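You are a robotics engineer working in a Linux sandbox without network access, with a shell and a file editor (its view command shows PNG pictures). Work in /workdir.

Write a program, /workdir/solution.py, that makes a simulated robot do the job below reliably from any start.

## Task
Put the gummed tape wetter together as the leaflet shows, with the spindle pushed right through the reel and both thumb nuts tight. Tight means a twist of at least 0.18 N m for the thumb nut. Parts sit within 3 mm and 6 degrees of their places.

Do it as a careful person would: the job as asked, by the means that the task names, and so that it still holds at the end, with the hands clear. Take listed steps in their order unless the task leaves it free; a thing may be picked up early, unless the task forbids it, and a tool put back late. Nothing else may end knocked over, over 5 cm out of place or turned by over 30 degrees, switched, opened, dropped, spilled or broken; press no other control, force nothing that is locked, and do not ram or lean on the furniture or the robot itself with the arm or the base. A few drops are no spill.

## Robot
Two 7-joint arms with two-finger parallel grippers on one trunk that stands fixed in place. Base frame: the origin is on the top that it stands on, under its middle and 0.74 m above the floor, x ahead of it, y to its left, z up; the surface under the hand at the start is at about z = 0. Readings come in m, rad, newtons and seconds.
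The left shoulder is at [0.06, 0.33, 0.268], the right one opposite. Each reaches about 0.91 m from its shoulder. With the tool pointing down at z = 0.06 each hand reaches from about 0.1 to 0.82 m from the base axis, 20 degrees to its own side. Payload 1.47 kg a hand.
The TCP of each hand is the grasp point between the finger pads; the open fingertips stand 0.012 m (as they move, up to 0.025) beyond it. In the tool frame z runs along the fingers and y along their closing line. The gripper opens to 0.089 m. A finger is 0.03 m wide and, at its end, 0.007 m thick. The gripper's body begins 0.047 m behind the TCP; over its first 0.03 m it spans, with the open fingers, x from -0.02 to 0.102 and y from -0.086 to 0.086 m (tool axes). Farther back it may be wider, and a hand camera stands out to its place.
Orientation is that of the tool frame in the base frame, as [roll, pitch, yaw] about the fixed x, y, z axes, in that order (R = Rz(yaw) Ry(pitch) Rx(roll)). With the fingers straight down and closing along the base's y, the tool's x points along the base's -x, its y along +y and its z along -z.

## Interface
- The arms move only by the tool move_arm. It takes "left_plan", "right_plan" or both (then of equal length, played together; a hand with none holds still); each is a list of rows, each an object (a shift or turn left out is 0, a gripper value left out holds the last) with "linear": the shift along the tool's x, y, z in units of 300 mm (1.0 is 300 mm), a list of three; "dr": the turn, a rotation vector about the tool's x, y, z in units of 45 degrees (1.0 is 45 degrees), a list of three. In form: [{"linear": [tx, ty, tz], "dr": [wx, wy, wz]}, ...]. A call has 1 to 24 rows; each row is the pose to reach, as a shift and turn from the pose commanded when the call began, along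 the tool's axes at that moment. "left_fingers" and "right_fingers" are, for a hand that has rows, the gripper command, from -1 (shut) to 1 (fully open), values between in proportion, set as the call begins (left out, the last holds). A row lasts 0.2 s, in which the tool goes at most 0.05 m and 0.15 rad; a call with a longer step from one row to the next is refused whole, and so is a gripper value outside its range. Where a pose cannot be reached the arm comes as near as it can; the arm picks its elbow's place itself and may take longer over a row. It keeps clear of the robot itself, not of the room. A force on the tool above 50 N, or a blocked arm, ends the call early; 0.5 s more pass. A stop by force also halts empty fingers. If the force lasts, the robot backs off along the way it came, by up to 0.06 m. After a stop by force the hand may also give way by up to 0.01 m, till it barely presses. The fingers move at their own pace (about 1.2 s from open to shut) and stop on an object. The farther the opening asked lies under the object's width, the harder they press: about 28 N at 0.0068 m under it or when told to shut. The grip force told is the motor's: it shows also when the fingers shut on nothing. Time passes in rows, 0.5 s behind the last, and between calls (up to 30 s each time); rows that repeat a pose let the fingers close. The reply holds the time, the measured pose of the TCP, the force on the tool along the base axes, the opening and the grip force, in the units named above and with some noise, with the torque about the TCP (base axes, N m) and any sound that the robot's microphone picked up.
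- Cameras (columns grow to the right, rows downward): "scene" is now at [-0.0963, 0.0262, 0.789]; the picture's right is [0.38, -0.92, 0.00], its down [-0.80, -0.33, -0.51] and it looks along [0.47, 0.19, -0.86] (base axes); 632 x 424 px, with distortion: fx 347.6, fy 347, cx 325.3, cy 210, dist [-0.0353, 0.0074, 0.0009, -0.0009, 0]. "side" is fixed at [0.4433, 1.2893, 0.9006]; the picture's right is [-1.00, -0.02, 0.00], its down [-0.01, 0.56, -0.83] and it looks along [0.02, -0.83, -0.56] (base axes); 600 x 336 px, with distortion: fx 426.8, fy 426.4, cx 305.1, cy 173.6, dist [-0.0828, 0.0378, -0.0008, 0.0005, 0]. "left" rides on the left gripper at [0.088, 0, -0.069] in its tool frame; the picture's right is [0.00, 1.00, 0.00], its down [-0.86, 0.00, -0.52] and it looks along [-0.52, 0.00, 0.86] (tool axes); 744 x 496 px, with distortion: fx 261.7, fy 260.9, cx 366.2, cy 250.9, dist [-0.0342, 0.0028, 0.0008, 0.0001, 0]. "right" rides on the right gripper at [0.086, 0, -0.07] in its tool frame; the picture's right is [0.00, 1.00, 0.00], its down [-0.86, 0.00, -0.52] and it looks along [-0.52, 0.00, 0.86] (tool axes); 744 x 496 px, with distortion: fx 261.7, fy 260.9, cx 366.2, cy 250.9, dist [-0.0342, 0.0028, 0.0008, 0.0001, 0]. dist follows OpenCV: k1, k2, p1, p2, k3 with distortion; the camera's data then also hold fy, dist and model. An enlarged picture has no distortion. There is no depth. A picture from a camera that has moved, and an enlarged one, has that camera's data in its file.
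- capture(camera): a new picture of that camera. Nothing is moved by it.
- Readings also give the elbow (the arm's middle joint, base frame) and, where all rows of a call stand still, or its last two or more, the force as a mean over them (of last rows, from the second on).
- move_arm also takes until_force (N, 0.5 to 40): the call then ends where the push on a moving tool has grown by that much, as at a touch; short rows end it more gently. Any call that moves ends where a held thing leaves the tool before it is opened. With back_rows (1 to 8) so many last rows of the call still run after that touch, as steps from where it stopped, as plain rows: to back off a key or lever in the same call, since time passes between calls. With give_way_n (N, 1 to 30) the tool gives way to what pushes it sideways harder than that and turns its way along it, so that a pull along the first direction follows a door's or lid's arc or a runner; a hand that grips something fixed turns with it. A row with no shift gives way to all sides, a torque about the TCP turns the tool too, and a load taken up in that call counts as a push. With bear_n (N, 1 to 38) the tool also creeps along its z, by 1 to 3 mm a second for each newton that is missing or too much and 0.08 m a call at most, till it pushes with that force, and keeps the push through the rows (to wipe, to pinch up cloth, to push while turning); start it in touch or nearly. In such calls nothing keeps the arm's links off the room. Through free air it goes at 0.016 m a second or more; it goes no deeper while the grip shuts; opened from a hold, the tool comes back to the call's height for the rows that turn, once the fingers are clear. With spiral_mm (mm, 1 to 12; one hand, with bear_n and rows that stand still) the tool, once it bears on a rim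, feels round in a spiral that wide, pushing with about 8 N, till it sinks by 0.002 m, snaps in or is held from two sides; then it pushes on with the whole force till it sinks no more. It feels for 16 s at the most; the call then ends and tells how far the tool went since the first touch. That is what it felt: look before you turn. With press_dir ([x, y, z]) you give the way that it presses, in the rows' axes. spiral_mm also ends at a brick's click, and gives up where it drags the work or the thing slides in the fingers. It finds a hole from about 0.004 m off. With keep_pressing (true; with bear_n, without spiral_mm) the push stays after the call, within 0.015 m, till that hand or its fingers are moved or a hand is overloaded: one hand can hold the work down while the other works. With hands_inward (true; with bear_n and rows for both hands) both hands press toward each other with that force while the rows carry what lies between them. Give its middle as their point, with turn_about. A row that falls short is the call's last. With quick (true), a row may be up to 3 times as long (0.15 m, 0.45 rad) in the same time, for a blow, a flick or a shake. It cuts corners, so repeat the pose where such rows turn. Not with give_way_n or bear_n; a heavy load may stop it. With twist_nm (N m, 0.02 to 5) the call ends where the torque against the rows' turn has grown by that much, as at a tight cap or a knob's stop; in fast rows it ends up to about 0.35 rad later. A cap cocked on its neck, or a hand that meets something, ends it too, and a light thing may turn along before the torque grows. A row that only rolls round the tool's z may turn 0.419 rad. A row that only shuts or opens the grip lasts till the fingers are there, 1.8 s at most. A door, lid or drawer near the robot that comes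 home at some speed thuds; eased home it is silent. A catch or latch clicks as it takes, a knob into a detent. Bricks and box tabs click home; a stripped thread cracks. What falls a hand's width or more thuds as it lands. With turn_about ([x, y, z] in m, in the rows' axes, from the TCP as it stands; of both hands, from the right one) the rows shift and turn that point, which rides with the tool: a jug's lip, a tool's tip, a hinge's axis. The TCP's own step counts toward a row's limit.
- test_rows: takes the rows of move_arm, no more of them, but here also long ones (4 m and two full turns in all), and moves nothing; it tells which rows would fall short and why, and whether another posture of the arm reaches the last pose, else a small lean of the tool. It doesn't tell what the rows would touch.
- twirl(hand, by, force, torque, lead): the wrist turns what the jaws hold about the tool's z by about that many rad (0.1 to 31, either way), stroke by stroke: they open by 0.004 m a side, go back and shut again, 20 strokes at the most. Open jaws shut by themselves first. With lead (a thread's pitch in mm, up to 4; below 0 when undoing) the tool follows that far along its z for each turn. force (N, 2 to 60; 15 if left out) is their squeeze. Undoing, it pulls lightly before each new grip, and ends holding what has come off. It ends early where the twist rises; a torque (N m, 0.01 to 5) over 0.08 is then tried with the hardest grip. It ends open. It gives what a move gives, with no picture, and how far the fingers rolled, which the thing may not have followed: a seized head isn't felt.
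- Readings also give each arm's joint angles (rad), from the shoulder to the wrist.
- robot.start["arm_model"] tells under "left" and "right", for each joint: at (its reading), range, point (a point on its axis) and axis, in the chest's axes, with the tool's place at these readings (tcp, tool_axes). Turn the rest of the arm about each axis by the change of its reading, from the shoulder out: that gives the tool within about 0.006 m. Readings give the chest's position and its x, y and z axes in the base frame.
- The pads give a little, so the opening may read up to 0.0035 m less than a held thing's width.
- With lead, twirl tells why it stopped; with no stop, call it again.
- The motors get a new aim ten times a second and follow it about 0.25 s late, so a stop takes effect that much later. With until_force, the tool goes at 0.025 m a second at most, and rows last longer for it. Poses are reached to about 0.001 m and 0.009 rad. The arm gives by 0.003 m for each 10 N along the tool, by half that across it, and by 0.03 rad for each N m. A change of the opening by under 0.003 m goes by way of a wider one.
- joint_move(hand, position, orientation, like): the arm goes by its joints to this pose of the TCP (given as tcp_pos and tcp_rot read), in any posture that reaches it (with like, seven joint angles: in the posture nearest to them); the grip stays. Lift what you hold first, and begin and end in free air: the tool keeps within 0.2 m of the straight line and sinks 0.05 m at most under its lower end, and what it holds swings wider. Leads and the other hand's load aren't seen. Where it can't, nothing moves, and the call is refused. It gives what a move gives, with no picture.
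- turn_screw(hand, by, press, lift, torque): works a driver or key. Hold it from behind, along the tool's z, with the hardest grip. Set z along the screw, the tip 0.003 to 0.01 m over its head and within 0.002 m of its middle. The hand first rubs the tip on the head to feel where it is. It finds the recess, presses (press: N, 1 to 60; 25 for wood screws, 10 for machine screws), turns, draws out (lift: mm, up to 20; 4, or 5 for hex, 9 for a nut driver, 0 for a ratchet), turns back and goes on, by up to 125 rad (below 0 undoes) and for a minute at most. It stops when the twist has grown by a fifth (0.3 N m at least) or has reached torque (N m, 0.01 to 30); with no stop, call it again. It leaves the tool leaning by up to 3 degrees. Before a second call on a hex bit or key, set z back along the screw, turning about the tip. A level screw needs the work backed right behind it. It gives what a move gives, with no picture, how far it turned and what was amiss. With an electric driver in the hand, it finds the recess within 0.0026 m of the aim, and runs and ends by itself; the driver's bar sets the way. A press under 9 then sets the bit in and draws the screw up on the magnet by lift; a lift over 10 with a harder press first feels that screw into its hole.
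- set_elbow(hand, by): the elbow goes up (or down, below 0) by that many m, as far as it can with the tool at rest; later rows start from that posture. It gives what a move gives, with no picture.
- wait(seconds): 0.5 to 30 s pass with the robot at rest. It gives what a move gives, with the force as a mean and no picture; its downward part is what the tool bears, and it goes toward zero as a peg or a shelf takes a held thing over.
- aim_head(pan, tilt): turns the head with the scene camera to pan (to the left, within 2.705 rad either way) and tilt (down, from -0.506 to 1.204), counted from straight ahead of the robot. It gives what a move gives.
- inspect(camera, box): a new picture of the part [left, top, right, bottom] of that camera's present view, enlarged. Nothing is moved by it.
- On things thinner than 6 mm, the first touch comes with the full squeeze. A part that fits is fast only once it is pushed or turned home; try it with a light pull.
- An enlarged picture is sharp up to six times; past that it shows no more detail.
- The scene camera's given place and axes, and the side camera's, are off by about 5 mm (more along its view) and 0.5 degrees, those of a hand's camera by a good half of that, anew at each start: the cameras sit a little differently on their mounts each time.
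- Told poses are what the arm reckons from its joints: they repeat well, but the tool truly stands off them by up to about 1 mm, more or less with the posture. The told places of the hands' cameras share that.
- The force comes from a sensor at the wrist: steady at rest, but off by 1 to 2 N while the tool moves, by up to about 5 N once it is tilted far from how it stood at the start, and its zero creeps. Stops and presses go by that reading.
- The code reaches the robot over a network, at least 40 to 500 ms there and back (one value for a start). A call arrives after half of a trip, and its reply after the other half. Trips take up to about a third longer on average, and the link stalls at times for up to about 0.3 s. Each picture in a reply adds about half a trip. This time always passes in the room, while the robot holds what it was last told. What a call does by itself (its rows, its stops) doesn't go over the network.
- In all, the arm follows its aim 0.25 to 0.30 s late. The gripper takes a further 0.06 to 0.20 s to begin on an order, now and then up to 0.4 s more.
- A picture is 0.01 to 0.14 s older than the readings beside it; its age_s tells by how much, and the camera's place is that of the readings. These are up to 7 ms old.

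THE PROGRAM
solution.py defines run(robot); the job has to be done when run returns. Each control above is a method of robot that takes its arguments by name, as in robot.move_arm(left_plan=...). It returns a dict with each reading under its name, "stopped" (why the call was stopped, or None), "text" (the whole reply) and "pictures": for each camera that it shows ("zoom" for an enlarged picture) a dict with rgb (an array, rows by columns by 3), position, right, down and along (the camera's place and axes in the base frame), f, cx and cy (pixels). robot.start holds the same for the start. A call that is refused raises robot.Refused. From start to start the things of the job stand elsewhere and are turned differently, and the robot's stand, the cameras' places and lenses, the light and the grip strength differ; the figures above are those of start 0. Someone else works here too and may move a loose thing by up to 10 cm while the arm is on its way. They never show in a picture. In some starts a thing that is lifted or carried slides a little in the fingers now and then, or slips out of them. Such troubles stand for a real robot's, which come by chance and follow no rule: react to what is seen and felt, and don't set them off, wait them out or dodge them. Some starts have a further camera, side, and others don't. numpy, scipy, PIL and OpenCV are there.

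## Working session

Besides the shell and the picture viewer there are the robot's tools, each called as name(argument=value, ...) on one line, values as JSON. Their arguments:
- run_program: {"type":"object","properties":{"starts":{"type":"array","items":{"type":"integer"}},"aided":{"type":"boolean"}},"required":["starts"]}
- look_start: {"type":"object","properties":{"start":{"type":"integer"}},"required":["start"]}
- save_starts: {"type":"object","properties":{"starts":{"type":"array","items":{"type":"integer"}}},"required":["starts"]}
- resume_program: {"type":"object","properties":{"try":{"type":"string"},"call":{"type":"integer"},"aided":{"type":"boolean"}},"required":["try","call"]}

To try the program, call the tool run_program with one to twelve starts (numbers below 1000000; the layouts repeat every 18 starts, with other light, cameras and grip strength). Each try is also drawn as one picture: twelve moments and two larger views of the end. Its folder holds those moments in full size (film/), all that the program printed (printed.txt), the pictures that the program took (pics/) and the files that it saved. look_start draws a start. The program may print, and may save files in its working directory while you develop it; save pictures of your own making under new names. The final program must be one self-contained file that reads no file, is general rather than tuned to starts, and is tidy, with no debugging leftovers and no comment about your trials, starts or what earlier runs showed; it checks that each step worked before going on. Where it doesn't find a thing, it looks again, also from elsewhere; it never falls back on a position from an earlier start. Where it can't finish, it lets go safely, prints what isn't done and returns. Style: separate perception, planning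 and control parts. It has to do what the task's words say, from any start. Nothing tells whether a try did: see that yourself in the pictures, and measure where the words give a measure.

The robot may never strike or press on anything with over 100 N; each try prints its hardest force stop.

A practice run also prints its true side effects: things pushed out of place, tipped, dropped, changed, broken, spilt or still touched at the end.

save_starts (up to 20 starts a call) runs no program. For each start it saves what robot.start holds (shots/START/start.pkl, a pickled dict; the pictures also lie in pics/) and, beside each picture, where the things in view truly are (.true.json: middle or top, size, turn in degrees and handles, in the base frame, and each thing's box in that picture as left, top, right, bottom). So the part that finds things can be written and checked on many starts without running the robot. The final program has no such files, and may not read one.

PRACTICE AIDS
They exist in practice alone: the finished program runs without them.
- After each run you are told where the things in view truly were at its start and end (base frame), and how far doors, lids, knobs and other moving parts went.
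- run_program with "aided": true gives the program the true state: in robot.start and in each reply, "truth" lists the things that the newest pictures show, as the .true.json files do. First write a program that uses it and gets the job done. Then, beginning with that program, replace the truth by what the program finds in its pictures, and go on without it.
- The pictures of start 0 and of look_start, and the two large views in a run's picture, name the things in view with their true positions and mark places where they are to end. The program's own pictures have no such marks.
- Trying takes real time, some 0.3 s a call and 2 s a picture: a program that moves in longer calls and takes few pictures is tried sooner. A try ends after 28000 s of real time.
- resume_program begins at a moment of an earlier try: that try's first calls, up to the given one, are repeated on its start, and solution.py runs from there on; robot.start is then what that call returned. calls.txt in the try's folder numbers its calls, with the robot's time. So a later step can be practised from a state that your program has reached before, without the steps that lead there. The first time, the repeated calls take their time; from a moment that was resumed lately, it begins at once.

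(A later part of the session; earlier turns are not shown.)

```bash
cd /workdir; sed -n 341,661p src/4_plan.py
```

```text
    """The ways to hold a part as it lies, the upright and deep ones first."""
    level = inv(thing.fall.tipped()) if thing.fall else np.eye(4)
    holds = [Hold(level @ grip.tool(pitch, depth, aside, thing.place[2, 3]), grip.width * MM,
                  0.1 * abs(pitch) + 0.5 * abs(aside) + 3 * (depth < grip.depths[0]) + 4 * (grip is not grips[0]))
             for grip, pitch, aside in product(grips, pitches, asides) for depth in grip.depths]
    holds = [hold for hold in holds
             if thing.kind.shape.distance(apply(hold.tool, hand_points(round(hold.width / MM) + 2))).min() > 0]
    return sorted(holds, key=lambda hold: hold.cost)


def plan_picks(room, hand, thing, hold):
    works = thing.place @ thing.kind.alike(bool(thing.fall)) @ hold.tool
    return stances(room, hand, works, works @ pose(-HOVER * Z), hold.width + PICK_PLAY, [thing], swivels=SWIVELS)


def plan_puts(room, hand, thing, hold, goal):
    works = goal.place @ thing.kind.alike() @ hold.tool
    readies = pose(goal.way_out * (goal.travel + CLEAR)) @ works
    return stances(room, hand, works, readies, hold.width + PUT_PLAY, [thing], MM, SWIVELS)


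@dataclass(eq=False)
class Transfer:
    hold: Hold
    pick: Stance
    put: Stance
    goal: Goal
    onward: float = 0.0          # the cost of what is left to do after it

    @property
    def cost(self):
        carry = joint_span(self.pick.posture, self.put.posture)
        return self.hold.cost + self.pick.cost + self.put.cost + 3 * carry + self.onward


def cheapest(options):
    return min(filter(None, options), key=lambda option: option.cost, default=None)


def plan_transfer(room, thing, goal):
    """The best way to bring a part to its goal in one grip, if there is one."""
    best = None
    pitches = (0,) if thing.kind in (REEL, NUT) else LEANS[:5]
    for hold, hand in product(holds_of(thing, thing.kind.grips[:1], pitches), HANDS):
        if best and best.hold.cost + best.pick.cost < hold.cost + 3:
            break
        puts = plan_puts(room, hand, thing, hold, goal)
        picks = plan_picks(room, hand, thing, hold) if puts else []
        best = cheapest([best, *(Transfer(hold, pick, put, goal) for pick, put in product(picks[:8], puts[:8]))])
    return best


def free_goals(room, thing, lie=None):
    """Places on the bench with room for a hand all round, the nearest first; upright unless a lie is given."""
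    spots, near = room.spots, thing.place[:3, 3]
    if lie is None:
        lie = pose(Z * thing.kind.rest, Z * yaw_of(thing.place))
        turns = (0,) if thing.kind is NUT else (0, 90, -90, 180)[:4 // len(thing.kind.flips)]
    else:
        turns = range(0, 360, 60)
    gaps = np.min([room.point_gaps(spots + (0, 0, z), [thing], 0.03) for z in (0.01, 0.08)], 0)
    off_columns = np.min([norm(spots[:, :2] - arm.shoulder[:2], axis=1) for arm in room.arms.values()], 0)
    merit = 8 * gaps + 4 * np.minimum(off_columns, 0.3) + 4 * np.minimum(norm(spots, axis=1), 0.22) \
        - norm(spots[:, :2] - near[:2], axis=1)
    merit[(gaps < 0.015) | (spots[:, 0] < 0.05)] = -np.inf
    while merit.max() > -np.inf:
        spot = spots[merit.argmax()]
        merit[norm(spots - spot, axis=1) < 0.06] = -np.inf
        for turn in turns:
            yield Goal(pose(spot, Z * turn * DEG) @ lie, Z, 0.02, lie=lie if len(turns) > 4 else None)


def plan_set_down(room, hand, thing, hold, planned):
    """The stance for setting a held part on the bench: at the planned place if that still suits, else near by."""
    goals = [planned] * (not planned.step) + list(islice(free_goals(room, thing, planned.lie), 40))
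    best = None
    for goal in goals:
        raised = Goal(shifted(goal.place, 2.5 * MM * Z), Z, goal.travel)
        best = cheapest([best, *plan_puts(room, hand, thing, hold, raised)[:1]])
        if best and best.cost < (35 if goal is planned else 10):
            break
    return best


def cheapest_picks(room, thing, holds):
    """The few best ways to pick a part up, each as its hold and its stance."""
    picks = []
    for hold, hand in product(holds, HANDS):
        if len(picks) < 4 or hold.cost < picks[0][0].cost + picks[0][1].cost - 3:
            picks += [(hold, pick) for pick in plan_picks(room, hand, thing, hold)[:2 if thing.fall else 1]]
            picks.sort(key=lambda pick: pick[0].cost + pick[1].cost)
    return picks[:6]


def plan_righting(room, thing, most=48):
    """A transfer that turns a fallen part back by a right angle: the hand leans one way to take it, the other to leave it."""
    fall, shape = thing.fall, thing.kind.shape
    leans = (45,) if thing.kind is REEL else (33, 57)
    holds = [Hold(fall.tool(shape, lean, side), fall.grips[0].width * MM) for lean, side in product(leans, (1, -1))]
    picks = cheapest_picks(room, thing, holds)
    best, lie = None, shifted(shape.resting(fall.tipped(90)), fall.drop * MM * Z)
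    for count, goal in enumerate(islice(free_goals(room, thing, lie), most if picks else 0)):
        for hold, pick in picks[:4]:
            best = cheapest([best, *(Transfer(hold, pick, put, goal) for put in plan_puts(room, pick.hand, thing, hold, goal)[:2])])
        if best and best.put.cost + 4 * joint_span(best.pick.posture, best.put.posture) < 16 + count / 2:
            break
    return best


def plan_direct(room, thing, goal):
    return plan_righting(room, thing) if thing.fall else plan_transfer(room, thing, goal)


def plan_relay(room, thing, goal):
    """A transfer to a free place on the bench from where the part can go on."""
    kind, fall = thing.kind, thing.fall
    picks = cheapest_picks(room, thing, holds_of(thing, (fall or kind).grips, (*LEANS, -45, 45), (0, -7, 7)))
    best, lying = None, thing.place
    stops = free_goals(room, thing, fall and kind.shape.resting(fall.tipped()))
    for count, stop in enumerate(islice(stops, 24 if picks else 0)):
        thing.place = stop.place
        onward = plan_righting(room, thing, 6) if fall else plan_transfer(room, thing, goal)
        thing.place = lying
        for hold, pick in picks if onward else ():
            puts = plan_puts(room, pick.hand, thing, hold, stop)
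            best = cheapest([best, *(Transfer(hold, pick, put, stop, onward.cost) for put in puts[:8])])
        if best and best.put.cost < 10 + best.pick.cost / 2 and onward and onward.pick.cost < 6 + (10 + 2 * count) * bool(fall):
            break
    return best


def joint_span(a, b):
    """Roughly how far the arm's outer parts go between two postures."""
    return norm((a - b) * (0.55, 0.5, 0.35, 0.4, 0.25, 0.25, 0.12), axis=-1)


class Course:
    """The room that an arm has, with what it holds, on its way between two postures."""

    def __init__(self, room, hand, ends, points, skip, balls):
        self.room, self.hand, self.arm = room, hand, room.arms[hand]
        self.points, self.skip, self.balls = points, skip, balls
        self.ends, self.end_gaps = ends, self.gaps(ends)

    def gaps(self, postures):
        """For each posture the gaps round the hand, round the links, to the other arm and over the bench."""
        tools = self.arm.forward(postures)[2]
        to_other = np.minimum(rider_gaps(tools, self.points, self.balls),
                              ball_gaps(self.arm.links(postures)[:, 2:], self.balls).min(1))
        return np.c_[self.room.hand_gaps(tools, self.points, self.skip), self.room.arm_gaps(self.hand, postures),
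                     to_other, lowest(tools, self.points) - self.room.floor]

    def advance(self, start, end, margin):
        """How far a straight move keeps the margin; near the two ends it may be as close as it is there."""
        path = np.linspace(start, end, int(joint_span(start, end) / 0.02) + 2)
        for first in range(1, len(path), 16):
            chunk = path[first:first + 16]
            wanted = (self.end_gaps + 3 * margin * joint_span(chunk[:, None], self.ends)[..., None]).min(1) - 2 * MM
            tight = (self.gaps(chunk) < np.minimum(wanted, margin)).any(1)
            if tight.any():
                return path[max(0, first + tight.argmax() - 2)]
        return end

    def passable(self, route, margin):
        return all(self.advance(start, end, margin) is end for start, end in zip(route, route[1:]))

    def arches(self):
        """Routes that go straight, and then ever higher and closer to the shoulder."""
        arm, (start, goal) = self.arm, self.ends
        yield [start, goal]
        for height, inward in ((0.14, 0), (0.19, 0), (0.24, 0), (0.14, 0.5), (0.3, 0), (0.22, 1), (0.3, 0.5), (0.37, 1)):
            tools = arm.forward(self.ends)[2]
            tools[:, 2, 3] = np.maximum(tools[:, 2, 3], height)
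            outward = tools[:, :2, 3] - arm.shoulder[:2]
            tools[:, :2, 3] += inward * (0.27 * unit(outward) - outward)
            vias = arm.solve(tools, self.ends, 2)[0]
            vias[:, 6] = np.clip(vias[:, 6], arm.low[6] + 0.1, arm.high[6] - 0.1)
            yield [start, *vias[abs(vias - self.ends).max(1) > 0.03], goal]

    def explore(self, margin):
        """A route through postures drawn at random, found by growing a tree of clear moves from either end."""
        trees = [[[end]] for end in self.ends]

        def grow(tree, target):
            route = min(tree, key=lambda route: joint_span(route[-1], target))
            reached = self.advance(route[-1], target, margin)
            if reached is target or joint_span(route[-1], reached) > 0.03:
                tree.append([*route, reached])
            return reached is target

        for turn, target in enumerate(RANDOM.choice(self.room.roomy(self.hand, self.room.floor + 0.04, margin), 400)):
            grow(trees[turn % 2], target)
            if grow(trees[1 - turn % 2], trees[turn % 2][-1][-1]):
                return self.shortened(trees[0][-1] + trees[1][-1][-2::-1], margin)
        return None

    def shortened(self, route, margin):
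        for _ in range(2):
            route = [stop for a, b in zip(route, route[1:]) for stop in (a, (a + b) / 2)] + route[-1:]
            kept, index = route[:1], 0
            while index < len(route) - 1:
                index = next((far for far in range(len(route) - 1, index + 1, -1)
                              if self.passable([route[index], route[far]], margin)), index + 1)
                kept.append(route[index])
            route = kept
        return route


def plain_moves(arm, start, end):
    """Divides a move till the tool keeps so near to a straight line that joint_move goes it without a detour."""
    spots = arm.forward(np.linspace(start, end, 9))[2][:, :3, 3]
    bulge = norm(spots - np.linspace(spots[0], spots[-1], 9), axis=1).max()
    if bulge < 0.14 and spots[:, 2].min() > spots[[0, -1], 2].min() - 0.03:
        return [end]
    return plain_moves(arm, start, (start + end) / 2) + plain_moves(arm, (start + end) / 2, end)


def plan_route(course, thorough):
    """Waypoints in joint space along a course, as low and direct as is clear, or None."""
    if course.end_gaps[1, :3].min() < -4 * MM:
        return None
    arches = list(course.arches())
    route = next((route for margin in (0.025, 0.013) for route in arches if course.passable(route, margin)), None)
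    if route is None and thorough:
        route = course.explore(0.015)
    return route and [stop for start, end in zip(route, route[1:]) for stop in plain_moves(course.arm, start, end)]


def plan_parking(room, hand, posture, busy, passed):
    """Postures that are better out of the way than the present one, best first.

    The busy balls are where work is to be done, the passed ones lie on the way there.
    """
    arm = room.arms[hand]
    postures = np.vstack([posture, room.roomy(hand, max(0.25, room.floor + 0.05), 0.025)])
    balls = arm.balls(postures)
    crowding = sum(weight * (ramp(ball_gaps(balls, avoid), 0.06, -0.06) ** 2).sum(1)
                   for weight, avoid in ((40, busy), (6, passed)))
    across = np.maximum(0, 0.15 - balls[:, -4, 1] * np.sign(arm.shoulder[1]))
    costs = crowding + joint_span(postures, posture) + 4 * across * (crowding[0] > 0.3)
    return [postures[index] for index in np.argsort(costs)[:12] if costs[index] < costs[0] - 0.3]


def coverage(room, picture, cells, tool=None, balls=None):
    """How well a hand's picture shows each point, or would from another pose of the tool (0 to 1)."""
    move, balls = (np.eye(4), picture.balls) if tool is None else (tool @ inv(picture.tool), balls)
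    eye, moved = apply(move, picture.eye), apply(inv(move), cells)
    quality = ramp(norm(cells - eye, axis=1), 0.66, 0.5) * ramp(unit(eye - cells)[:, 2], 0.5, 0.72)
    quality *= picture.inside(picture.project(moved)[0], 25)
    seen = np.flatnonzero(quality)
    quality[seen] *= ~(behind_balls(eye, cells[seen], balls)
                       | behind_bodies(eye, cells[seen], [(shape, move @ place) for shape, place in picture.blockers[1:]]
                                       + [picture.blockers[0], *room.bodies()], 4 * MM))
    return quality


def plan_views(room, hand, picture, cells, height):
    """Stances from which the hand's camera might look over the bench, each with how well it shows the cells."""
    arm = room.arms[hand]
    spots = grid(np.arange(-100, 101, 25) * DEG, (0.24, 0.36, 0.48), [height], np.arange(0, 360, 45) * DEG)
    tools = arm.downward(spots + RANDOM.uniform(-1, 1, 4) * (0.2, 0.02, 0, 0.4))
    tools = tools[tools[:, 1, 3] * np.sign(arm.shoulder[1]) > 0.1 - 0.5 * tools[:, 0, 3]]    # not into the other arm's room
    return [(stance, coverage(room, picture, cells, stance.work,
                              np.vstack([room.fixed, arm.links(stance.posture[None])[0, :-3]])))
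            for stance in stances(room, hand, tools, tools, 0.089, least_gap=0.03) if stance.cost < 6]


def plan_close_views(room, hand, picture, spot):
    """Stances from which the hand's camera shows a spot from near by, each with the camera's place."""
    arm, camera = room.arms[hand], apply(inv(picture.tool), picture.eye)
    tools = np.array([pose((*spot[:2], room.floor + height), Z * turn * DEG) @ pose((ahead, aside, 0)) @ DOWN
                      for turn, ahead, aside, height in grid(range(0, 360, 30), (-0.12, -0.03), (-0.07, 0, 0.07), (0.04, 0.12))])
    return [(stance, apply(stance.work, camera)) for stance in stances(room, hand, tools, tools, 0.089, least_gap=0.015)
            if coverage(room, picture, np.array([spot + 0.005 * Z]), stance.work,
                        np.vstack([room.fixed, arm.links(stance.posture[None])[0, :-3]]))[0] > 0.3]


def best_view(views, spot, pictures, posture_of):
    """Which of the close views is cheap, near to the spot, and from another side than the pictures so far."""
    def cost(stance, eye):
        parallax = min([0.7, *(angle_between(eye - spot, picture.eye - spot) for picture in pictures)])
        return stance.cost + 2 * joint_span(stance.posture, posture_of(stance.hand)) + 25 * norm(eye - spot) - 15 * parallax
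    return np.argmin([cost(*view) for view in views])


def plan_calibration(room, hand, frame):
    """Three stances from which the hand's camera sees the frame from different sides."""
    spots = grid((-0.08, 0, 0.08), np.arange(0, 360, 30), (0.16, 0.21))
    tools = np.array([frame @ pose((x, 0, z), Z * turn * DEG) @ DOWN for x, turn, z in spots])
    found = stances(room, hand, tools, tools, 0.089, least_gap=0.02)
    chosen = []
    for _ in range(3):
        def cost(stance):
            turns = [angle_between(stance.work[:3, 0], other.work[:3, 0]) for other in chosen]
            return stance.cost + 10 * abs(spots[stance.index, 0]) - 6 * min([*turns, 1.6])
        chosen += sorted(found, key=cost)[:1]
    return sorted(chosen, key=lambda stance: stance.posture[6])


def plan_strokes(room, hand, posture, upright, nut, balls):
    """The least and the most that the tool may be turned about its z from the upright pose over a nut."""
    arm = room.arms[hand]
    angles = np.arange(-24, 25) * 0.1
    tools = np.array([upright @ turned(Z, angle) for angle in angles])
    wrist = posture[6] + angles * np.sign(arm.axes[6] @ arm.tool[:3, 2])
    points = hand_points(round((NUT.grips[0].width * MM + PUT_PLAY) / MM))
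    gaps = np.minimum(room.hand_gaps(tools, points, [nut]), rider_gaps(tools, points, balls))
    free = (gaps > min(2 * MM, gaps[24] - 0.5 * MM)) & (abs(wrist) < arm.high[6] - 0.2)
    back, on = (np.argmin(np.r_[side, False]) for side in (free[23::-1], free[25:]))
    return -0.1 * min(back, 24 - on), 0.1 * on


def squared_hold(found, planned, kind):
    """The hold once the shut fingers have centred the part and squared it up with their pads."""
    part = inv(found)
    turns = part @ kind.alike()
    nominal = inv(planned)
    part = turns[np.einsum("nij,ij->n", turns[:, :3, :3], nominal[:3, :3]).argmax()]
    result = pose(turn=Y * rotvec(part @ planned)[1]) @ nominal
    result[:3, 3] = part[0, 3], nominal[1, 3], part[2, 3]
    return inv(result)
```

```bash
cd /workdir; cat src/5_body.py; sed -n 1,260p src/6_job.py
```

```text
# =============================================================================================
# Control: the robot's controls, in terms of poses
# =============================================================================================

class Body:
    """The arms, the hands and the cameras."""
    FULL_OPENING = 0.0888

    def __init__(self, robot):
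        self.robot = robot
        self.readings = robot.start
        chest = pose(robot.start["chest position"])
        chest[:3, :3] = np.transpose(robot.start["chest axes"])
        self.arms = {hand: Arm(robot.start["arm_model"][hand], chest) for hand in HANDS}
        self.aims = {hand: self.tool(hand) for hand in HANDS}
        self.mounts = {hand: np.eye(4) for hand in HANDS}
        self.wide = {}

    def call(self, control, **arguments):
        """Runs a control and returns why it was stopped, if it was."""
        try:
            self.readings = getattr(self.robot, control)(**arguments)
        except self.robot.Refused as refusal:
            raise Setback(f"{control} was refused: {refusal}") from refusal
        return self.readings["stopped"]

    def tool(self, hand):
        turn = Rotation.from_euler("xyz", self.readings[f"{hand}_tcp_rot"])
        return pose(self.readings[f"{hand}_tcp_pos"], turn.as_rotvec())

    def posture(self, hand):
        return np.array(self.readings[f"{hand}_joint angles"])

    def opening(self, hand):
        return self.readings[f"{hand}_grip_width"]

    def twist(self, hand):
        """The torque with which a thing resists a turn about the tool's z."""
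        return -np.array(self.readings[f"{hand}_ft_torque"]) @ self.tool(hand)[:3, 2]

    def swing(self, hand, posture, tool=None):
        """Moves by the joints to a posture."""
        tool = self.arms[hand].tool_at(posture) if tool is None else tool
        stopped = self.call("joint_move", hand=hand, position=tool[:3, 3].tolist(), like=posture.tolist(),
                            orientation=Rotation.from_rotvec(rotvec(tool)).as_euler("xyz").tolist())
        self.aims[hand] = self.tool(hand) if stopped else tool
        return stopped

    def glide(self, hand, *legs, **options):
        """Moves in straight lines; each leg is a pose and the length of the rows that lead to it."""
        if apart(self.aims[hand], self.tool(hand)) > 6 * MM:
            self.aims[hand] = self.tool(hand)
        path = [self.aims[hand]]
        for goal, stride in legs:
            shift, turn = goal[:3, 3] - path[-1][:3, 3], rotvec(inv(path[-1]) @ goal)
            rolling = norm(shift) < 1e-6 and norm(turn[:2]) < 1e-6
            count = int(max(norm(shift) / stride, norm(turn) / (0.4 if rolling else 0.1))) + 1
            path += [shifted(path[-1], shift * share) @ pose(turn=turn * share)
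                     for share in np.arange(1, count + 1) / count]
        for first in range(1, len(path), 24):
            chunk = path[first:first + 24]
            rows = [{"linear": (row[:3, 3] / 0.3).tolist(), "dr": (rotvec(row) / (45 * DEG)).tolist()}
                    for row in inv(self.aims[hand]) @ chunk]
            stopped = self.call("move_arm", **{f"{hand}_plan": rows}, **options)
            self.aims[hand] = self.tool(hand) if stopped else chunk[-1]
            if stopped:
                return stopped
        return None

    def settle(self, hand, goal, across):
        """Goes to a pose nearby, and makes up for what the joints lag square to the given direction."""
        aim = goal
        for _ in range(3):
            stopped = self.glide(hand, (aim, 0.02))
            miss = goal[:3, 3] - self.tool(hand)[:3, 3]
            miss -= across * (miss @ across)
            if stopped or not 0.45 * MM < norm(miss) < 4 * MM:
                break
            aim = shifted(aim, 0.7 * miss)
        return stopped

    def fingers(self, hand, opening):
        if abs(opening - self.opening(hand)) > MM:
            order = float(np.clip(2 * opening / self.FULL_OPENING - 1, -1, 1))
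            self.call("move_arm", **{f"{hand}_plan": [{}], f"{hand}_fingers": order})

    def feel_in(self, hand, direction, push):
        """Bears on a rim, feels round for the way in, and pushes on along it."""
        self.call("move_arm", **{f"{hand}_plan": [{}] * 3}, bear_n=push, spiral_mm=3,
                  press_dir=(direction @ self.aims[hand][:3, :3]).tolist())
        self.aims[hand] = self.tool(hand)

    def balls(self, hand):
        return self.arms[hand].balls(self.posture(hand)[None])[0]

    def hand_picture(self, hand, data):
        own = self.arms[hand].links(self.posture(hand)[None])[0, :-3]
        balls = np.vstack([fixed_balls(self.arms), own, self.balls(other_hand(hand))])
        picture = Picture(data, hand, balls, self.tool(hand), self.opening(hand))
        picture.place = picture.told @ self.mounts[hand]
        return picture

    def picture(self, hand):
        self.wide[hand] = self.hand_picture(hand, self.robot.capture(camera=hand)["pictures"][hand])
        return self.wide[hand]

    def close_up(self, hand, points):
        """An enlarged picture round some points."""
        wide = self.wide[hand]
        pixels = np.clip(wide.project(apply(wide.tool @ inv(self.tool(hand)), points))[0], 0, wide.size)
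        half = np.clip(max(np.ptp(pixels, axis=0) / wide.size) * 0.65, 1 / 11, 0.5) * wide.size
        middle = np.clip((pixels.min(0) + pixels.max(0)) / 2, half, wide.size - half)
        box = np.r_[middle - half, middle + half].astype(int).tolist()
        return self.hand_picture(hand, self.robot.inspect(camera=hand, box=box)["pictures"]["zoom"])

    def head_picture(self, pan, tilt):
        self.call("aim_head", pan=pan, tilt=tilt)
        balls = np.vstack([fixed_balls(self.arms), *map(self.balls, HANDS)])
        return Picture(self.robot.capture(camera="scene")["pictures"]["scene"], "scene", balls)


# =============================================================================================
# Control: moving about, looking, handling, and the job
# =============================================================================================

@dataclass(eq=False)
class Load:
    hand: str
    thing: Thing
    hold: Hold
    goal: Goal
    sure: bool = True            # whether the hold is known well enough to fit the part
    catches: int = 0             # how often it has been caught on its way in


class Pilot:
    """Takes the arms from place to place, clear of the room and of each other, and minds the load."""

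    def __init__(self, body, room):
        self.body, self.room = body, room
        self.load = None
        self.stance = None

    def check(self, hand, stopped=None):
        """Raises a setback if a move was stopped, or if the load is no longer held as it was."""
        body, load = self.body, self.load
        if load:
            name, width = load.thing.kind.name, load.hold.width
            load.thing.place = body.tool(load.hand) @ inv(load.hold.tool)
            if abs(body.opening(load.hand) - width) > 2.5 * MM or "left the tool" in (stopped or ""):
                body.call("wait", seconds=2)
                load.hold.width, load.sure = body.opening(load.hand), False
                if load.hold.width > 3 * MM:
                    raise Setback(f"the {name} has shifted in the fingers")
                self.load = None
                self.room.things.remove(load.thing)
                body.fingers(load.hand, width + PUT_PLAY)
                raise Surprise(f"the {name} has slipped out of the fingers", load.thing.place)
        if stopped:
            raise Surprise(stopped, body.tool(hand))

    def glide(self, hand, *legs, **options):
        self.check(hand, self.body.glide(hand, *legs, **options))

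    def settle(self, hand, goal, across):
        self.check(hand, self.body.settle(hand, goal, across))

    def route(self, hand, posture, thorough):
        body, points, skip = self.body, hand_points(round(self.body.opening(hand) / MM)), []
        if self.load and self.load.hand == hand:
            skip = [self.load.thing]
            points = np.vstack([points, apply(inv(self.load.hold.tool), skip[0].kind.shape.hull_points())])
        ends = np.array([body.posture(hand), posture])
        return plan_route(Course(self.room, hand, ends, points, skip, body.balls(other_hand(hand))), thorough)

    def follow(self, hand, route, tool=None, halvings=2):
        """Goes through the waypoints. A move that the robot refuses is tried in halves."""
        for waypoint in route:
            end = tool if waypoint is route[-1] else None
            try:
                stopped = self.body.swing(hand, waypoint, end)
            except Setback:
                if not halvings:
                    raise
                self.follow(hand, [(self.body.posture(hand) + waypoint) / 2, waypoint], end, halvings - 1)
            else:
                self.check(hand, stopped)

    def park(self, hand, busy, passed):
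        """Moves an arm away from some balls, if it is near them."""
        postures = plan_parking(self.room, hand, self.body.posture(hand), busy, passed)
        for thorough, posture in [*product([False], postures[:8]), *product([True], postures[::4])]:
            if route := self.route(hand, posture, thorough):
                return self.follow(hand, route)

    def make_way(self, hand, stances):
        """Parks the other arm if it is near the way of this one through the stances."""
        postures = np.array([self.body.posture(hand), *(p for s in stances for p in (s.posture, s.work_posture))])
        path = np.vstack([np.linspace(a, b, int(joint_span(a, b) / 0.15) + 2) for a, b in zip(postures, postures[1:])])
        arm = self.body.arms[hand]
        self.park(other_hand(hand), np.vstack(arm.balls(postures[1:])), np.vstack(arm.balls(path)))

    def stand(self, stance):
        self.stance = stance
        self.make_way(stance.hand, [stance])
        route = self.route(stance.hand, stance.posture, True)
        if not route:
            raise Setback(f"there is no clear route for the {stance.hand} arm")
        self.follow(stance.hand, route, stance.ready)


class Scout:
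    """Finds out where things are, and keeps the room up to date."""

    def __init__(self, pilot):
        self.pilot, self.body, self.room = pilot, pilot.body, pilot.room

    def others(self, thing):
        return [other.body for other in self.room.things if other is not thing and apart(other.place, thing.place) < 0.45]

    def look_over(self, cells, height):
        """Takes pictures with the hands' cameras till each of the cells has been seen well twice."""
        pictures = [self.body.picture(hand) for hand in HANDS]
        views = [view for picture in pictures for view in plan_views(self.room, picture.camera, picture, cells, height)]
        wanted = 2 - sum(coverage(self.room, picture, cells) for picture in pictures)

        def gain(view):
            stance, shown = view
            novelty = min(1, min(apart(stance.work, picture.tool) for picture in pictures) / 0.15)
            effort = 0.04 * stance.cost + 0.3 * joint_span(stance.posture, self.body.posture(stance.hand))
            return novelty * shown @ np.maximum(wanted, 0) ** 1.5 / (0.85 + effort)

        while views and gain(max(views, key=gain)) > min(14, len(cells) / 12):
            stance, _ = views.pop(np.argmax([gain(view) for view in views]))
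            with suppress(Setback):
                self.pilot.stand(stance)
                pictures.append(self.body.picture(stance.hand))
                wanted -= coverage(self.room, pictures[-1], cells)
        return pictures

    def confirm(self, thing, pictures):
        """Where the pictures show a known thing: None if they show that it has gone."""
        others = self.others(thing)
        pictures = [p for p in best_pictures(pictures, thing, others) if p.sharpness(thing.place[:3, 3]) > 0.08]
        fit = fit_lying(thing, pictures, others, WIDE_SPANS)
        place = fit.place if thing.kind.grips else levelled(fit.place)
        return thing.place if fit.length < 0.04 else place if fit.support > 0.5 else None

    def take_stock(self, pictures, cells, kinds=STOCK):
        """Checks the things known among the cells against the pictures, and searches for those that are missing."""
        room, chart = self.room, Chart([Colours(picture) for picture in pictures], cells)
        held = self.pilot.load and self.pilot.load.thing
        for thing in [thing for thing in room.things if not thing.step and thing is not held]:
            if norm(cells[:, :2] - thing.place[:2, 3], axis=1).min() < 0.1:
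                place = self.confirm(thing, pictures)
                if thing.kind is FRAME:
                    found = search(chart, FRAME, []) if place is None else Thing(FRAME, place)
                    room.move_frame((found or thing).place)
                elif place is None:
                    room.things.remove(thing)
                else:
                    thing.place = place
        for thing in room.things:
            chart.cover(thing)
        for kind in kinds:
            while len(room.find(kind)) < STOCK[kind] and (found := search(chart, kind, room.things)):
                room.things.append(found)
                chart.cover(found)
        return chart

    def examine(self, kind, near):
        """Takes close pictures of a place from two sides, and notes the part that lies there, if one does."""
        room, spot, pictures = self.room, near[:3, 3], []
        ball = spot + grid(*[(-0.6, 0.6)] * 3) * np.ptp(kind.shape.hull_points(), axis=0).max()
        views = [view for hand in HANDS for view in plan_close_views(room, hand, self.body.wide[hand], spot)]
        for _ in range(5):
            if views and len(pictures) < 2:
                stance, _ = views.pop(best_view(views, spot, pictures, self.body.posture))
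                with suppress(Setback):
                    self.pilot.stand(stance)
                    pictures.append(self.body.close_up(stance.hand, ball))
        thing = identify(kind, near, pictures, room.bodies())
        if thing:
            thing.step = room.step_at(thing)
            room.things.append(thing)
        else:
            room.ghosts.append(Thing(kind, near))
        return thing

    def find_strays(self, pictures, cells):
        """Searches for the missing parts, which may have fallen anywhere and anyhow."""
        room = self.room
        chart = self.take_stock(pictures, cells, [kind for kind in STOCK if not kind.grips])
        for kind in filter(lambda kind: kind.grips, room.missing()):
            usual = search(chart, kind, room.things)
            found = suspects(chart, kind) + ([(1.0, usual.place)] if usual else [])
            for _ in range(3):
                merit, near = max(((merit - room.doubt(kind, place), place) for merit, place in found), key=lambda s: s[0])
                if kind in room.missing() and merit > 0.3:
                    print("   suspect", kind.name, round(merit, 2), near[:3, 3])  # DEV
                    self.examine(kind, near)
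                    found = [(merit * (apart(place, near) > 0.035), place) for merit, place in found]

    def calibrate(self, hand):
        """Finds how the hand's camera sits on its mount, from views of the frame from several sides."""
        frame, pictures = self.room.frame, []
        for stance in plan_calibration(self.room, hand, frame.place):
            with suppress(Setback):
                self.pilot.stand(stance)
                pictures.append(self.body.picture(hand))
        fit = fit_edges(FRAME.shape, levelled(frame.place), pictures, (0.01, 0.01, 0.0003, 0.002, 0.002, 0.03), WIDE_SPANS,
                        self.others(frame), mount_slack=(0.004, 0.004, 0.008, 0.006, 0.006, 0.006))
        if len(pictures) > 1 and fit.support > 0.55:
            self.body.mounts[hand] = self.body.mounts[hand] @ fit.mount
            self.room.move_frame(fit.place)
        return pictures

    def survey(self):
        """Finds the bench and everything on it. The hands stay high till the tall things are known."""
        body, room = self.body, self.room
        pictures = [body.picture(hand) for hand in HANDS] + [body.head_picture(pan, 1.1) for pan in (-0.5, -1.5, 1.5, 0.5)]
        room.set_bench(*find_bench([Colours(picture) for picture in pictures]))
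        room.floor = LEAFLET_TOP
        for height in (0.31, 0.36, 0.41):
            pictures = self.look_over(room.spots, height)
            self.take_stock(pictures, room.spots, (FRAME, LEAFLET))
            if room.find(FRAME) and room.find(LEAFLET):
                break
        if not room.find(FRAME):
            raise Setback("the frame was not found")
        room.floor = REEL_TOP
        pictures += [picture for hand in HANDS for picture in self.calibrate(hand)]
        for picture in pictures:
            picture.place = picture.told @ body.mounts[picture.camera]
        self.take_stock(pictures, room.spots)
        room.floor = 0.0
        if room.missing():
            self.look_again()

    def look_again(self, near=None):
        """Looks at the bench round a pose, and then at all of it for as long as something is missing."""
        room = self.room
        areas = [] if near is None else [(room.spots[norm(room.spots[:, :2] - near[:2, 3], axis=1) < 0.22], 0.22)]
        for cells, height in [*areas, (room.spots, 0.31), (room.spots, 0.24)]:
            room.floor = LEAFLET_TOP if LEAFLET in room.missing() else REEL_TOP
            if len(cells):
                self.find_strays(self.look_over(cells, height), cells)
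            room.floor = 0.0
            if not room.missing():
                break

    def lost(self, thing, why):
        """Forgets a thing, and gives the surprise that leads to a search for it."""
        self.room.things.remove(thing)
        return Surprise(f"the {thing.kind.name} {why}", thing.place)

    def sight(self, hand, thing, spans):
        """Takes a close look at a thing that lies somewhere, and notes where exactly."""
        fit = fit_lying(thing, [self.body.close_up(hand, thing.corners())], self.others(thing), spans)
        if fit.support < 0.55 or apply(fit.place, thing.kind.shape.hull_points())[:, 2].min() < -6 * MM:
            raise self.lost(thing, "is not where it was")
        thing.place = fit.place

    def sight_frame(self, pictures, spans):
        frame = self.room.frame
        fit = fit_edges(FRAME.shape, frame.place, pictures, (0.005, 0.005, 0.001, 0.003, 0.003, 0.02), spans, self.others(frame))
        if fit.support < 0.55:
            raise Surprise("the frame is not where it was", frame.place)
        self.room.move_frame(fit.place)

    def sight_load(self, step, spans):
        """Looks at the held part and at the frame, and notes where exactly they are."""
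        body, load = self.body, self.pilot.load
        thing, tool = load.thing, body.tool(load.hand)
        seat = Thing(thing.kind, step.seat(self.room.frame.place))
        pictures = [body.picture(load.hand), body.close_up(load.hand, np.vstack([thing.corners(), seat.corners()]))]
        fit = fit_held(thing, tool, pictures[1:])
        if fit.support < 0.5:
            load.sure = False
```

```bash
cd /workdir; sed -n 261,544p src/6_job.py; cat dev/x_dev.py
```

```text
            raise Setback(f"the {thing.kind.name} is not in the fingers as it was")
        thing.place, load.hold.tool = fit.place, inv(fit.place) @ tool
        self.sight_frame(pictures, spans)

    def sight_seat(self, hand, thing):
        """Looks at a part that was let go in the frame, and tells whether it sits in its place."""
        pictures = [self.body.picture(hand), self.body.close_up(hand, thing.corners())]
        self.sight_frame(pictures, FINE_SPANS)
        fit = fit_lying(thing, pictures[1:], self.others(thing), FINE_SPANS)
        if fit.support < 0.45:
            raise self.lost(thing, "is not where it was let go")
        seat = thing.step.seat(self.room.frame.place)
        thing.place = fit.place
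        axis = 2 if thing.kind is NUT else 1
        return apart(seat, fit.place) < 2.8 * MM and abs(seat[:3, axis] @ fit.place[:3, axis]) > np.cos(5 * DEG)


class Fitter:
    """Picks parts up, sets them down, fits them, and screws the nuts tight."""
    SNUG = 0.15    # N m, at which a quick stroke ends

    def __init__(self, scout):
        self.scout, self.pilot, self.body, self.room = scout, scout.pilot, scout.body, scout.room

    def need_room(self, work, opening, thing):
        if self.room.hand_gaps(work[None], hand_points(round(opening / MM)), [thing])[0] < 0:
            raise Setback(f"there is no room for the hand at the {thing.kind.name}")

    def grasp(self, thing, transfer):
        """Goes to a part, lines the hand up with it by sight, and shuts the fingers on it."""
        body, pilot, hold, stance, hand = self.body, self.pilot, transfer.hold, transfer.pick, transfer.pick.hand
        grip, opening = inv(thing.place) @ stance.work, hold.width + PICK_PLAY
        if opening < body.opening(hand):
            body.fingers(hand, opening)
        pilot.stand(stance)
        body.fingers(hand, opening)
        try:
            self.scout.sight(hand, thing, WIDE_SPANS)
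            self.need_room(thing.place @ grip, opening, thing)
            pilot.settle(hand, thing.place @ grip @ pose(-0.035 * Z), stance.work[:3, 2])
            self.scout.sight(hand, thing, FINE_SPANS)
            work = thing.place @ grip
            pilot.glide(hand, (work @ pose(-0.025 * Z), 0.005), (work, 0.004), until_force=8)
            body.fingers(hand, 0)
            if not -3.5 * MM < body.opening(hand) - hold.width < 2 * MM:
                raise Surprise(f"the fingers did not close on the {thing.kind.name}", thing.place)
        except Setback:
            body.fingers(hand, opening)
            body.glide(hand, (body.tool(hand) @ pose(-0.06 * Z), 0.015))
            raise
        held = squared_hold(inv(thing.place) @ body.tool(hand), hold.tool, thing.kind)
        pilot.load = Load(hand, thing, Hold(held, body.opening(hand)), transfer.goal)

    def lift(self):
        """Lifts the load, or draws it out of the frame. Tells whether it has come, as a nut on its thread won't."""
        load = self.pilot.load
        hand, thing, tool = load.hand, load.thing, self.body.tool(load.hand)
        if thing.step:
            goal = goal_of(thing.step, self.room.frame.place)
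            if self.body.glide(hand, (shifted(tool, goal.way_out * (goal.travel + CLEAR)), 0.003), until_force=10):
                self.pilot.check(hand)
                return False
            thing.step = None
            self.pilot.check(hand)
        else:
            lifted = shifted(tool, 0.012 * Z)
            self.pilot.glide(hand, (lifted, 0.006), (lifted @ pose(-0.08 * Z), 0.025))
        return True

    def let_go(self, load, away):
        """Opens the hand and draws it back along the fingers, then by the given shift from where it was."""
        self.pilot.load = None
        self.body.fingers(load.hand, load.hold.width + PUT_PLAY)
        tool = self.body.tool(load.hand)
        self.pilot.glide(load.hand, (tool @ pose(-0.016 * Z), 0.006), (shifted(tool, away), 0.03))

    def set_down(self):
        """Lowers the load onto the bench till it is felt to stand, and lets go."""
        load = self.pilot.load
        stance = plan_set_down(self.room, load.hand, load.thing, load.hold, load.goal)
        if not stance:
            raise Setback(f"there is no place for the {load.thing.kind.name}")
        self.pilot.stand(stance)
        stopped = self.body.glide(load.hand, (shifted(stance.work, -0.022 * Z), 0.003), until_force=4)
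        self.pilot.check(load.hand)
        self.let_go(load, 0.07 * Z - 0.025 * stance.work[:3, 2])
        if load.thing.fall or not (stopped and load.sure):
            raise self.scout.lost(load.thing, "has to be found again")

    def line_up(self, step, turn):
        """Brings the load close before its seat, by sight. Returns the tool's pose for when it is home."""
        load = self.pilot.load
        for spans in (WIDE_SPANS, FINE_SPANS):
            self.scout.sight_load(step, spans)
            goal = goal_of(step, self.room.frame.place)
            work = goal.place @ turn @ load.hold.tool
            self.need_room(work, load.hold.width + PUT_PLAY, load.thing)
            self.pilot.settle(load.hand, shifted(work, goal.way_out * (goal.travel + 0.007)), goal.way_out)
        return work

    def push_home(self, goal, work):
        """Pushes the load in till it is stopped, and feels for the way on if that is short of its seat."""
        body, load, push = self.body, self.pilot.load, goal.step.push
        hand, start = load.hand, body.aims[load.hand]

        def short(tool):
            return (tool - work)[:3, 3] @ goal.way_out

        legs = ((goal.travel - 0.005, 0.002), (min(0.005, goal.travel - 0.005), 0.005), (-0.005, 0.0015))
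        body.glide(hand, *[(shifted(start, goal.way_out * (depth - short(start))), stride) for depth, stride in legs],
                   until_force=push)
        self.pilot.check(hand)
        print("   short", round(short(body.tool(hand)) / MM, 1), bool(body.readings["stopped"]))  # DEV
        allowed = goal.travel + 1.5 * MM if load.thing.kind is NUT else 3.5 * MM
        if short(body.tool(hand)) > allowed and load.thing.kind is not NUT:
            body.feel_in(hand, -goal.way_out, push)
            self.pilot.check(hand)
            print("Setback (felt in):", load.thing.kind.name, round(short(body.tool(hand)) / MM, 1))  # DEV
        if short(body.tool(hand)) > allowed:
            load.catches += 1
            load.sure = load.catches < 2
            raise Setback(f"the {load.thing.kind.name} is caught {short(body.tool(hand)) / MM:.0f} mm before its seat")

    def fit(self, step):
        """Puts the load into its seat, and tells whether it is seen to sit there."""
        body, pilot, load = self.body, self.pilot, self.pilot.load
        hand, thing = load.hand, load.thing
        goal = goal_of(step, self.room.frame.place)
        found = plan_puts(self.room, hand, thing, load.hold, goal)
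        if not found:
            load.sure = False
            raise Setback(f"the {thing.kind.name} cannot be fitted as it is held")
        stance, turn = found[0], thing.kind.alike()[found[0].index]
        pilot.stand(stance)
        try:
            work = self.line_up(step, turn)
            goal = goal_of(step, self.room.frame.place)
            self.push_home(goal, work)
        except Setback:
            depth = (body.tool(hand) - stance.ready)[:3, 3] @ goal.way_out
            body.glide(hand, (shifted(body.tool(hand), -depth * goal.way_out), 0.008))
            raise
        thing.place, thing.step = goal.place @ turn, step
        return self.finish()

    def finish(self):
        """Leaves the load in the frame, a nut screwed tight, and tells whether it is seen to sit in its place."""
        load, self.pilot.load = self.pilot.load, None
        goal = goal_of(load.thing.step, self.room.frame.place)
        try:
            if load.thing.kind is NUT:
                load.thing.place = goal.place
                self.screw_down(load.hand, load.thing)
        finally:
            self.let_go(load, goal.way_out * (goal.travel + CLEAR))
        return self.scout.sight_seat(load.hand, load.thing)

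    def screw_down(self, hand, nut):
        """Turns a nut that the fingers hold on its stud, stroke by stroke, till it is tight."""
        body, width = self.body, NUT.grips[0].width * MM
        upright = pose(nut.place[:3, 3], Z * yaw_of(body.tool(hand))) @ DOWN \
            @ pose(Z * (NUT.grips[0].depths[0] * MM - finger_reach(width)))
        first, last = plan_strokes(self.room, hand, body.posture(hand), upright, nut, body.balls(other_hand(hand)))

        def turned_to(angle, tool=upright):
            return upright @ turned(Z, angle) @ inv(upright) @ tool, 0.01

        def angle_now():
            return rotvec(inv(upright) @ body.tool(hand))[2]

        body.glide(hand, *[turned_to(angle, body.aims[hand]) for angle in np.linspace(0, last, 7)[1:]], twist_nm=self.SNUG)
        turned_by, snug, twists = 0.0, False, []
        print("   strokes", first, last)  # DEV
        for _ in range(100):
            body.fingers(hand, width + PUT_PLAY)
            self.pilot.glide(hand, turned_to(angle_now()), turned_to(first))
            zero = body.twist(hand)
            body.fingers(hand, 0)
            if abs(body.opening(hand) - width) > 3 * MM:
                raise self.scout.lost(nut, "is not on its stud")
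            if snug:
                for count, angle in enumerate(np.arange(first + 0.13, last, 0.13)):
                    self.pilot.glide(hand, turned_to(angle))
                    twists.append(body.twist(hand) - zero)
                    if is_tight(twists):
                        print("   twists", np.round(twists, 2))  # DEV
                        return
                    if count > 3 and max(twists[-4:]) < 0.12:
                        snug, twists = False, []
                        break
            else:
                snug = bool(body.glide(hand, turned_to(last), twist_nm=self.SNUG))
            turned_by += angle_now() - first
            print(f"   stroke {turned_by:.1f} {body.twist(hand) - zero:.2f} {snug}")  # DEV
            if turned_by > 60:
                break
        raise Setback("the thumb nut does not come tight")


def is_tight(twists):
    """Whether the twist has been well over 0.18 N m time and again; it dips where the pads slip over the knurls."""
    return any(np.sum(np.array(twists) > least) >= count for count, least in ((2, 0.27), (4, 0.23), (7, 0.2)))


class Job:
    """Goes through the leaflet's steps, and tries each again after a setback."""
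    TRIES, SEARCHES = 14, 3    # for each step; for parts that are nowhere to be seen or cannot be taken

    def __init__(self, robot):
        self.body = Body(robot)
        self.room = Room(self.body.arms)
        self.pilot = Pilot(self.body, self.room)
        self.scout = Scout(self.pilot)
        self.fitter = Fitter(self.scout)
        self.done, self.searches = [], 0

    def choose(self, step):
        """The part to take for a step, and the transfer that brings it to its seat or nearer to it."""
        room, goal = self.room, goal_of(step, self.room.frame.place)
        things = [thing for thing in room.things if thing.step is step] or [thing for thing in room.find(step.kind) if not thing.step]
        for plan in (plan_direct, plan_relay):
            options = [(thing, transfer) for thing in things if (transfer := plan(room, thing, goal))]
            if options:
                return min(options, key=lambda option: option[1].cost)
        self.searches += 1
        if things:
            raise self.scout.lost(things[0], "cannot be taken where it seems to be")
        raise Surprise(f"the {step.kind.name} was not found", goal.place)

    def advance(self, step):
        """Takes the next action toward a step, and tells whether the step is done with it."""
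        if not self.pilot.load:
            thing, transfer = self.choose(step)
            print("==", step.kind.name, transfer.pick.hand, round(transfer.cost, 1), "" if transfer.goal.step else "relay")  # DEV
            self.pilot.make_way(transfer.pick.hand, [transfer.pick, transfer.put])
            self.fitter.grasp(thing, transfer)
            if not self.fitter.lift():
                return self.fitter.finish()
        load = self.pilot.load
        return self.fitter.fit(step) if load.sure and load.goal.step else self.fitter.set_down()

    def do(self, step):
        self.room.shunned, self.searches = [], 0
        for attempt in range(1, self.TRIES + 1):
            try:
                if self.advance(step):
                    return True
            except Setback as setback:
                print(f"Setback: {setback}.")
                if self.searches > self.SEARCHES:
                    break
                self.room.shunned.append(self.pilot.stance)
                if isinstance(setback, Surprise):
                    self.scout.look_again(setback.place)
                elif attempt % 4 == 0:
                    self.scout.look_again(self.pilot.stance.work)
        return False

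    def withdraw(self):
        """Sets down whatever is still held, and takes both hands clear of the work."""
        for _ in range(3):
            with suppress(Setback):
                if self.pilot.load:
                    self.fitter.set_down()
        for hand, frame in product(HANDS, self.room.find(FRAME)):
            with suppress(Setback):
                self.pilot.park(hand, *np.array([[(*frame.place[:3, 3], radius)] for radius in (0.1, 0.2)]))

    def run(self):
        try:
            self.scout.survey()
            for step in STEPS:
                if not self.do(step):
                    break
                self.done.append(step)
        except Setback as setback:
            print(f"Setback: {setback}.")
        self.withdraw()
        left = [step.kind.name for step in STEPS[len(self.done):]]
        print(f"Not done: {', '.join(left)}." if left else "The tape wetter is together, and both thumb nuts are tight.")


def run(robot):
    Job(robot).run()


# ============================== DEV HOOKS ==============================
import time as _time, traceback as _tb
np.set_printoptions(precision=3, suppress=True, linewidth=170)
_NAMES={'tape wetter frame':FRAME,'leaflet':LEAFLET,'gummed tape reel':REEL,'reel spindle':SPINDLE,'water trough':TROUGH,'wetting roller':WETTING,'pressure roller':PRESSURE,'guide roller':GUIDE,'tear bar':BAR,'thumb nut':NUT,'reel holder':HOLDER,'roller rack':RACK,'taped trimmings bundle':BUNDLE}
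_KN={id(k.shape):k.name for k in _NAMES.values()}
_S={'n':0,'truth':{}, 'fit':0}
class _Spy:
    def __init__(s,r): s._r=r; s.start=r.start; s.Refused=r.Refused; s._note(r.start)
    def _note(s,r):
        if 'left_joint angles' in r: s._last=r
        t=r.get('truth')
        if t:
            t=t['things'] if isinstance(t,dict) else t
            _S['last']=t
            for x in t: _S['truth'][(x['name'],tuple(round(c/0.02) for c in x['centre']))]=x
    def __getattr__(s,name):
        def f(**k):
            _S['n']+=1
            try: r=getattr(s._r,name)(**k)
            except s.Refused as e:
                print(f"  [{_S['n']}] {name} REFUSED {e}")
                if name=='joint_move': print('  JM',dict(ok=0,hand=k['hand'],to=np.round(k['like'],3).tolist(),left=s._last['left_joint angles'],right=s._last['right_joint angles'],w=s._last[k['hand']+'_grip_width']))
                raise
            if name=='joint_move': _JM.append(dict(ok=1,hand=k['hand'],to=np.round(k['like'],3).tolist(),got=r[k['hand']+'_joint angles'],left=s._last['left_joint angles'],right=s._last['right_joint angles'],w=s._last[k['hand']+'_grip_width']))
            s._note(r)
            if name in('move_arm','joint_move','twirl','wait') and (VERBOSE or r['stopped']):
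                h=k.get('hand') or ('left' if 'left_plan' in k else 'right')
                extra=[l for l in r['text'].split('\n') if not l.startswith(('left_','right_','time','chest','head')) and 'joints allow' not in l]
                print(f"  [{_S['n']}] t={r['time']} {name} {h} n={len(k.get(h+'_plan',[]))} p={r[h+'_tcp_pos']} w={r[h+'_grip_width']} F={r[h+'_ft_force']} {extra or ''}")
            return r
        return f
def _draw(pic,items,others=(),gamma=.75):
    im=(255*(pic.rgb[:,:,::-1]/255.)**gamma).astype(np.uint8).copy()
    for (shape,place),col in zip(items,[(255,0,255),(0,255,0)]):
        P,_=visible_edges(shape,place,pic,others,max(.4e-3,5*norm(place[:3,3]-pic.eye)/pic.focal[0]))
        for u in pic.project(apply(place,P))[0] if len(P) else (): cv2.circle(im,(int(u[0]*16),int(u[1]*16)),14,col,-1,cv2.LINE_AA,4)
    return im
_fit_edges=fit_edges
def fit_edges(shape,guess,pictures,slack,spans,others=(),**k):
    f=_fit_edges(shape,guess,pictures,slack,spans,others,**k)
    if _S.get('quiet'): return f
    _S['fit']+=1; name=_KN.get(id(shape),'?'); d=inv(guess)@f.place
    print(f"  [{_S['n']}] fit{_S['fit']} {name} sup {f.support:.2f} len {f.length:.3f} at {f.place[:3,3].round(4)} d {(d[:3,3]/MM).round(1)} {(rotvec(d)/DEG).round(1)}"+(f" mount {(f.mount[:3,3]/MM).round(1)} {(rotvec(f.mount)/DEG).round(2)}" if 'mount_slack' in k else ''))
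    if pictures and SAVE:
        im=_draw(pictures[-1],[(shape,guess),(shape,f.place)],others)
        cv2.putText(im,f"{name} {f.support:.2f}",(200,16),0,.6,(0,255,255),2)
        cv2.imwrite(f"fit{_S['fit']:03d}.jpg",im)
    return f
def _truth_place(t):
    k=_NAMES.get(t['name']); c=list(t['centre'])
    if k is None or not k.grips: c[2]=0
    p=pose(c,Z*t['yaw']*DEG)
    if k is SPINDLE and c[2]>0.014: p=p@turned(X,t['tilt']*DEG)
    return p
def _quiet(f):
    def g(*a,**k):
        q=_S.get('quiet'); _S['quiet']=True
        try: return f(*a,**k)
        finally: _S['quiet']=q
    return g
_take_stock=_quiet(Scout.take_stock)
def _ts(s,pictures,cells,*a):
    before=list(s.room.things); chart=_take_stock(s,pictures,cells,*a)
    print(f"  stock from {len(pictures)} pics, {len(cells)} cells: gone",[t.kind.name for t in before if t not in s.room.things],'new',[(t.kind.name,*(t.place[:3,3]/MM).round().astype(int).tolist(),round(yaw_of(t.place)/DEG)) for t in s.room.things if t not in before],'missing',[k.name for k in s.room.missing()])
    if SAVE:
        import pickle; _S['stock']=_S.get('stock',0)+1
        with open(f"stock{_S['stock']}.pkl",'wb') as f: pickle.dump(dict(pics=[vars(p)|{'blockers':None,'levels':[],'rgb':cv2.imencode('.jpg',p.rgb,[1,97])[1]} for p in pictures],cells=cells,things=[(t.kind.name,t.place,bool(t.step)) for t in before]),f) if _S['stock']>2 else None
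    return chart
Scout.take_stock=_ts
search=_quiet(search)
_identify=_quiet(identify)
def identify(kind,near,pictures,others):
    t=_time.process_time(); r=_identify(kind,near,pictures,others); _S['id']=_S.get('id',0)+1
    tr=[(x['centre'],x['yaw'],x.get('tilt')) for x in _S.get('last',[]) if _NAMES.get(x['name']) is kind]
    print(f"  identify{_S['id']} {kind.name} {len(pictures)} pics cpu {_time.process_time()-t:.0f} truth {tr}")
    if SAVE and pictures:
        import pickle
        cv2.imwrite(f"id{_S['id']:02d}.jpg",np.hstack([cv2.resize(_draw(p,[(kind.shape,r.place)] if r else [],others),(600,400)) for p in pictures]))
        with open(f"id{_S['id']:02d}.pkl",'wb') as f: pickle.dump(dict(pics=[vars(p)|{'blockers':None,'levels':[],'rgb':cv2.imencode('.jpg',p.rgb,[1,97])[1]} for p in pictures],kind=kind.name,near=near,others=[(_KN[id(s)],p) for s,p in others],truth=tr),f)
    return r
_run=run
import builtins as _b
_LOG=[]; _JM=[]
def print(*a):
    line=' '.join(map(str,a)); _LOG.append(line)
    if line.startswith(('Setback','Not done','The tape','calls','Traceback')): _b.print(line if not line.startswith('Setback') else f"[{_S['n']}] "+line)
def run(robot):
    _S.update(n=0,truth={},fit=0,stock=0,id=0); _LOG.clear(); _JM.clear()
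    t=_time.process_time()
    try: _run(_Spy(robot))
    except Exception: print(_tb.format_exc())
    print('calls',_S['n'],'cpu',round(_time.process_time()-t))
    open('log.txt','w').write('\n'.join(_LOG)+'\n')
    open('jm.txt','w').write('\n'.join(map(repr,_JM))+'\n')
```

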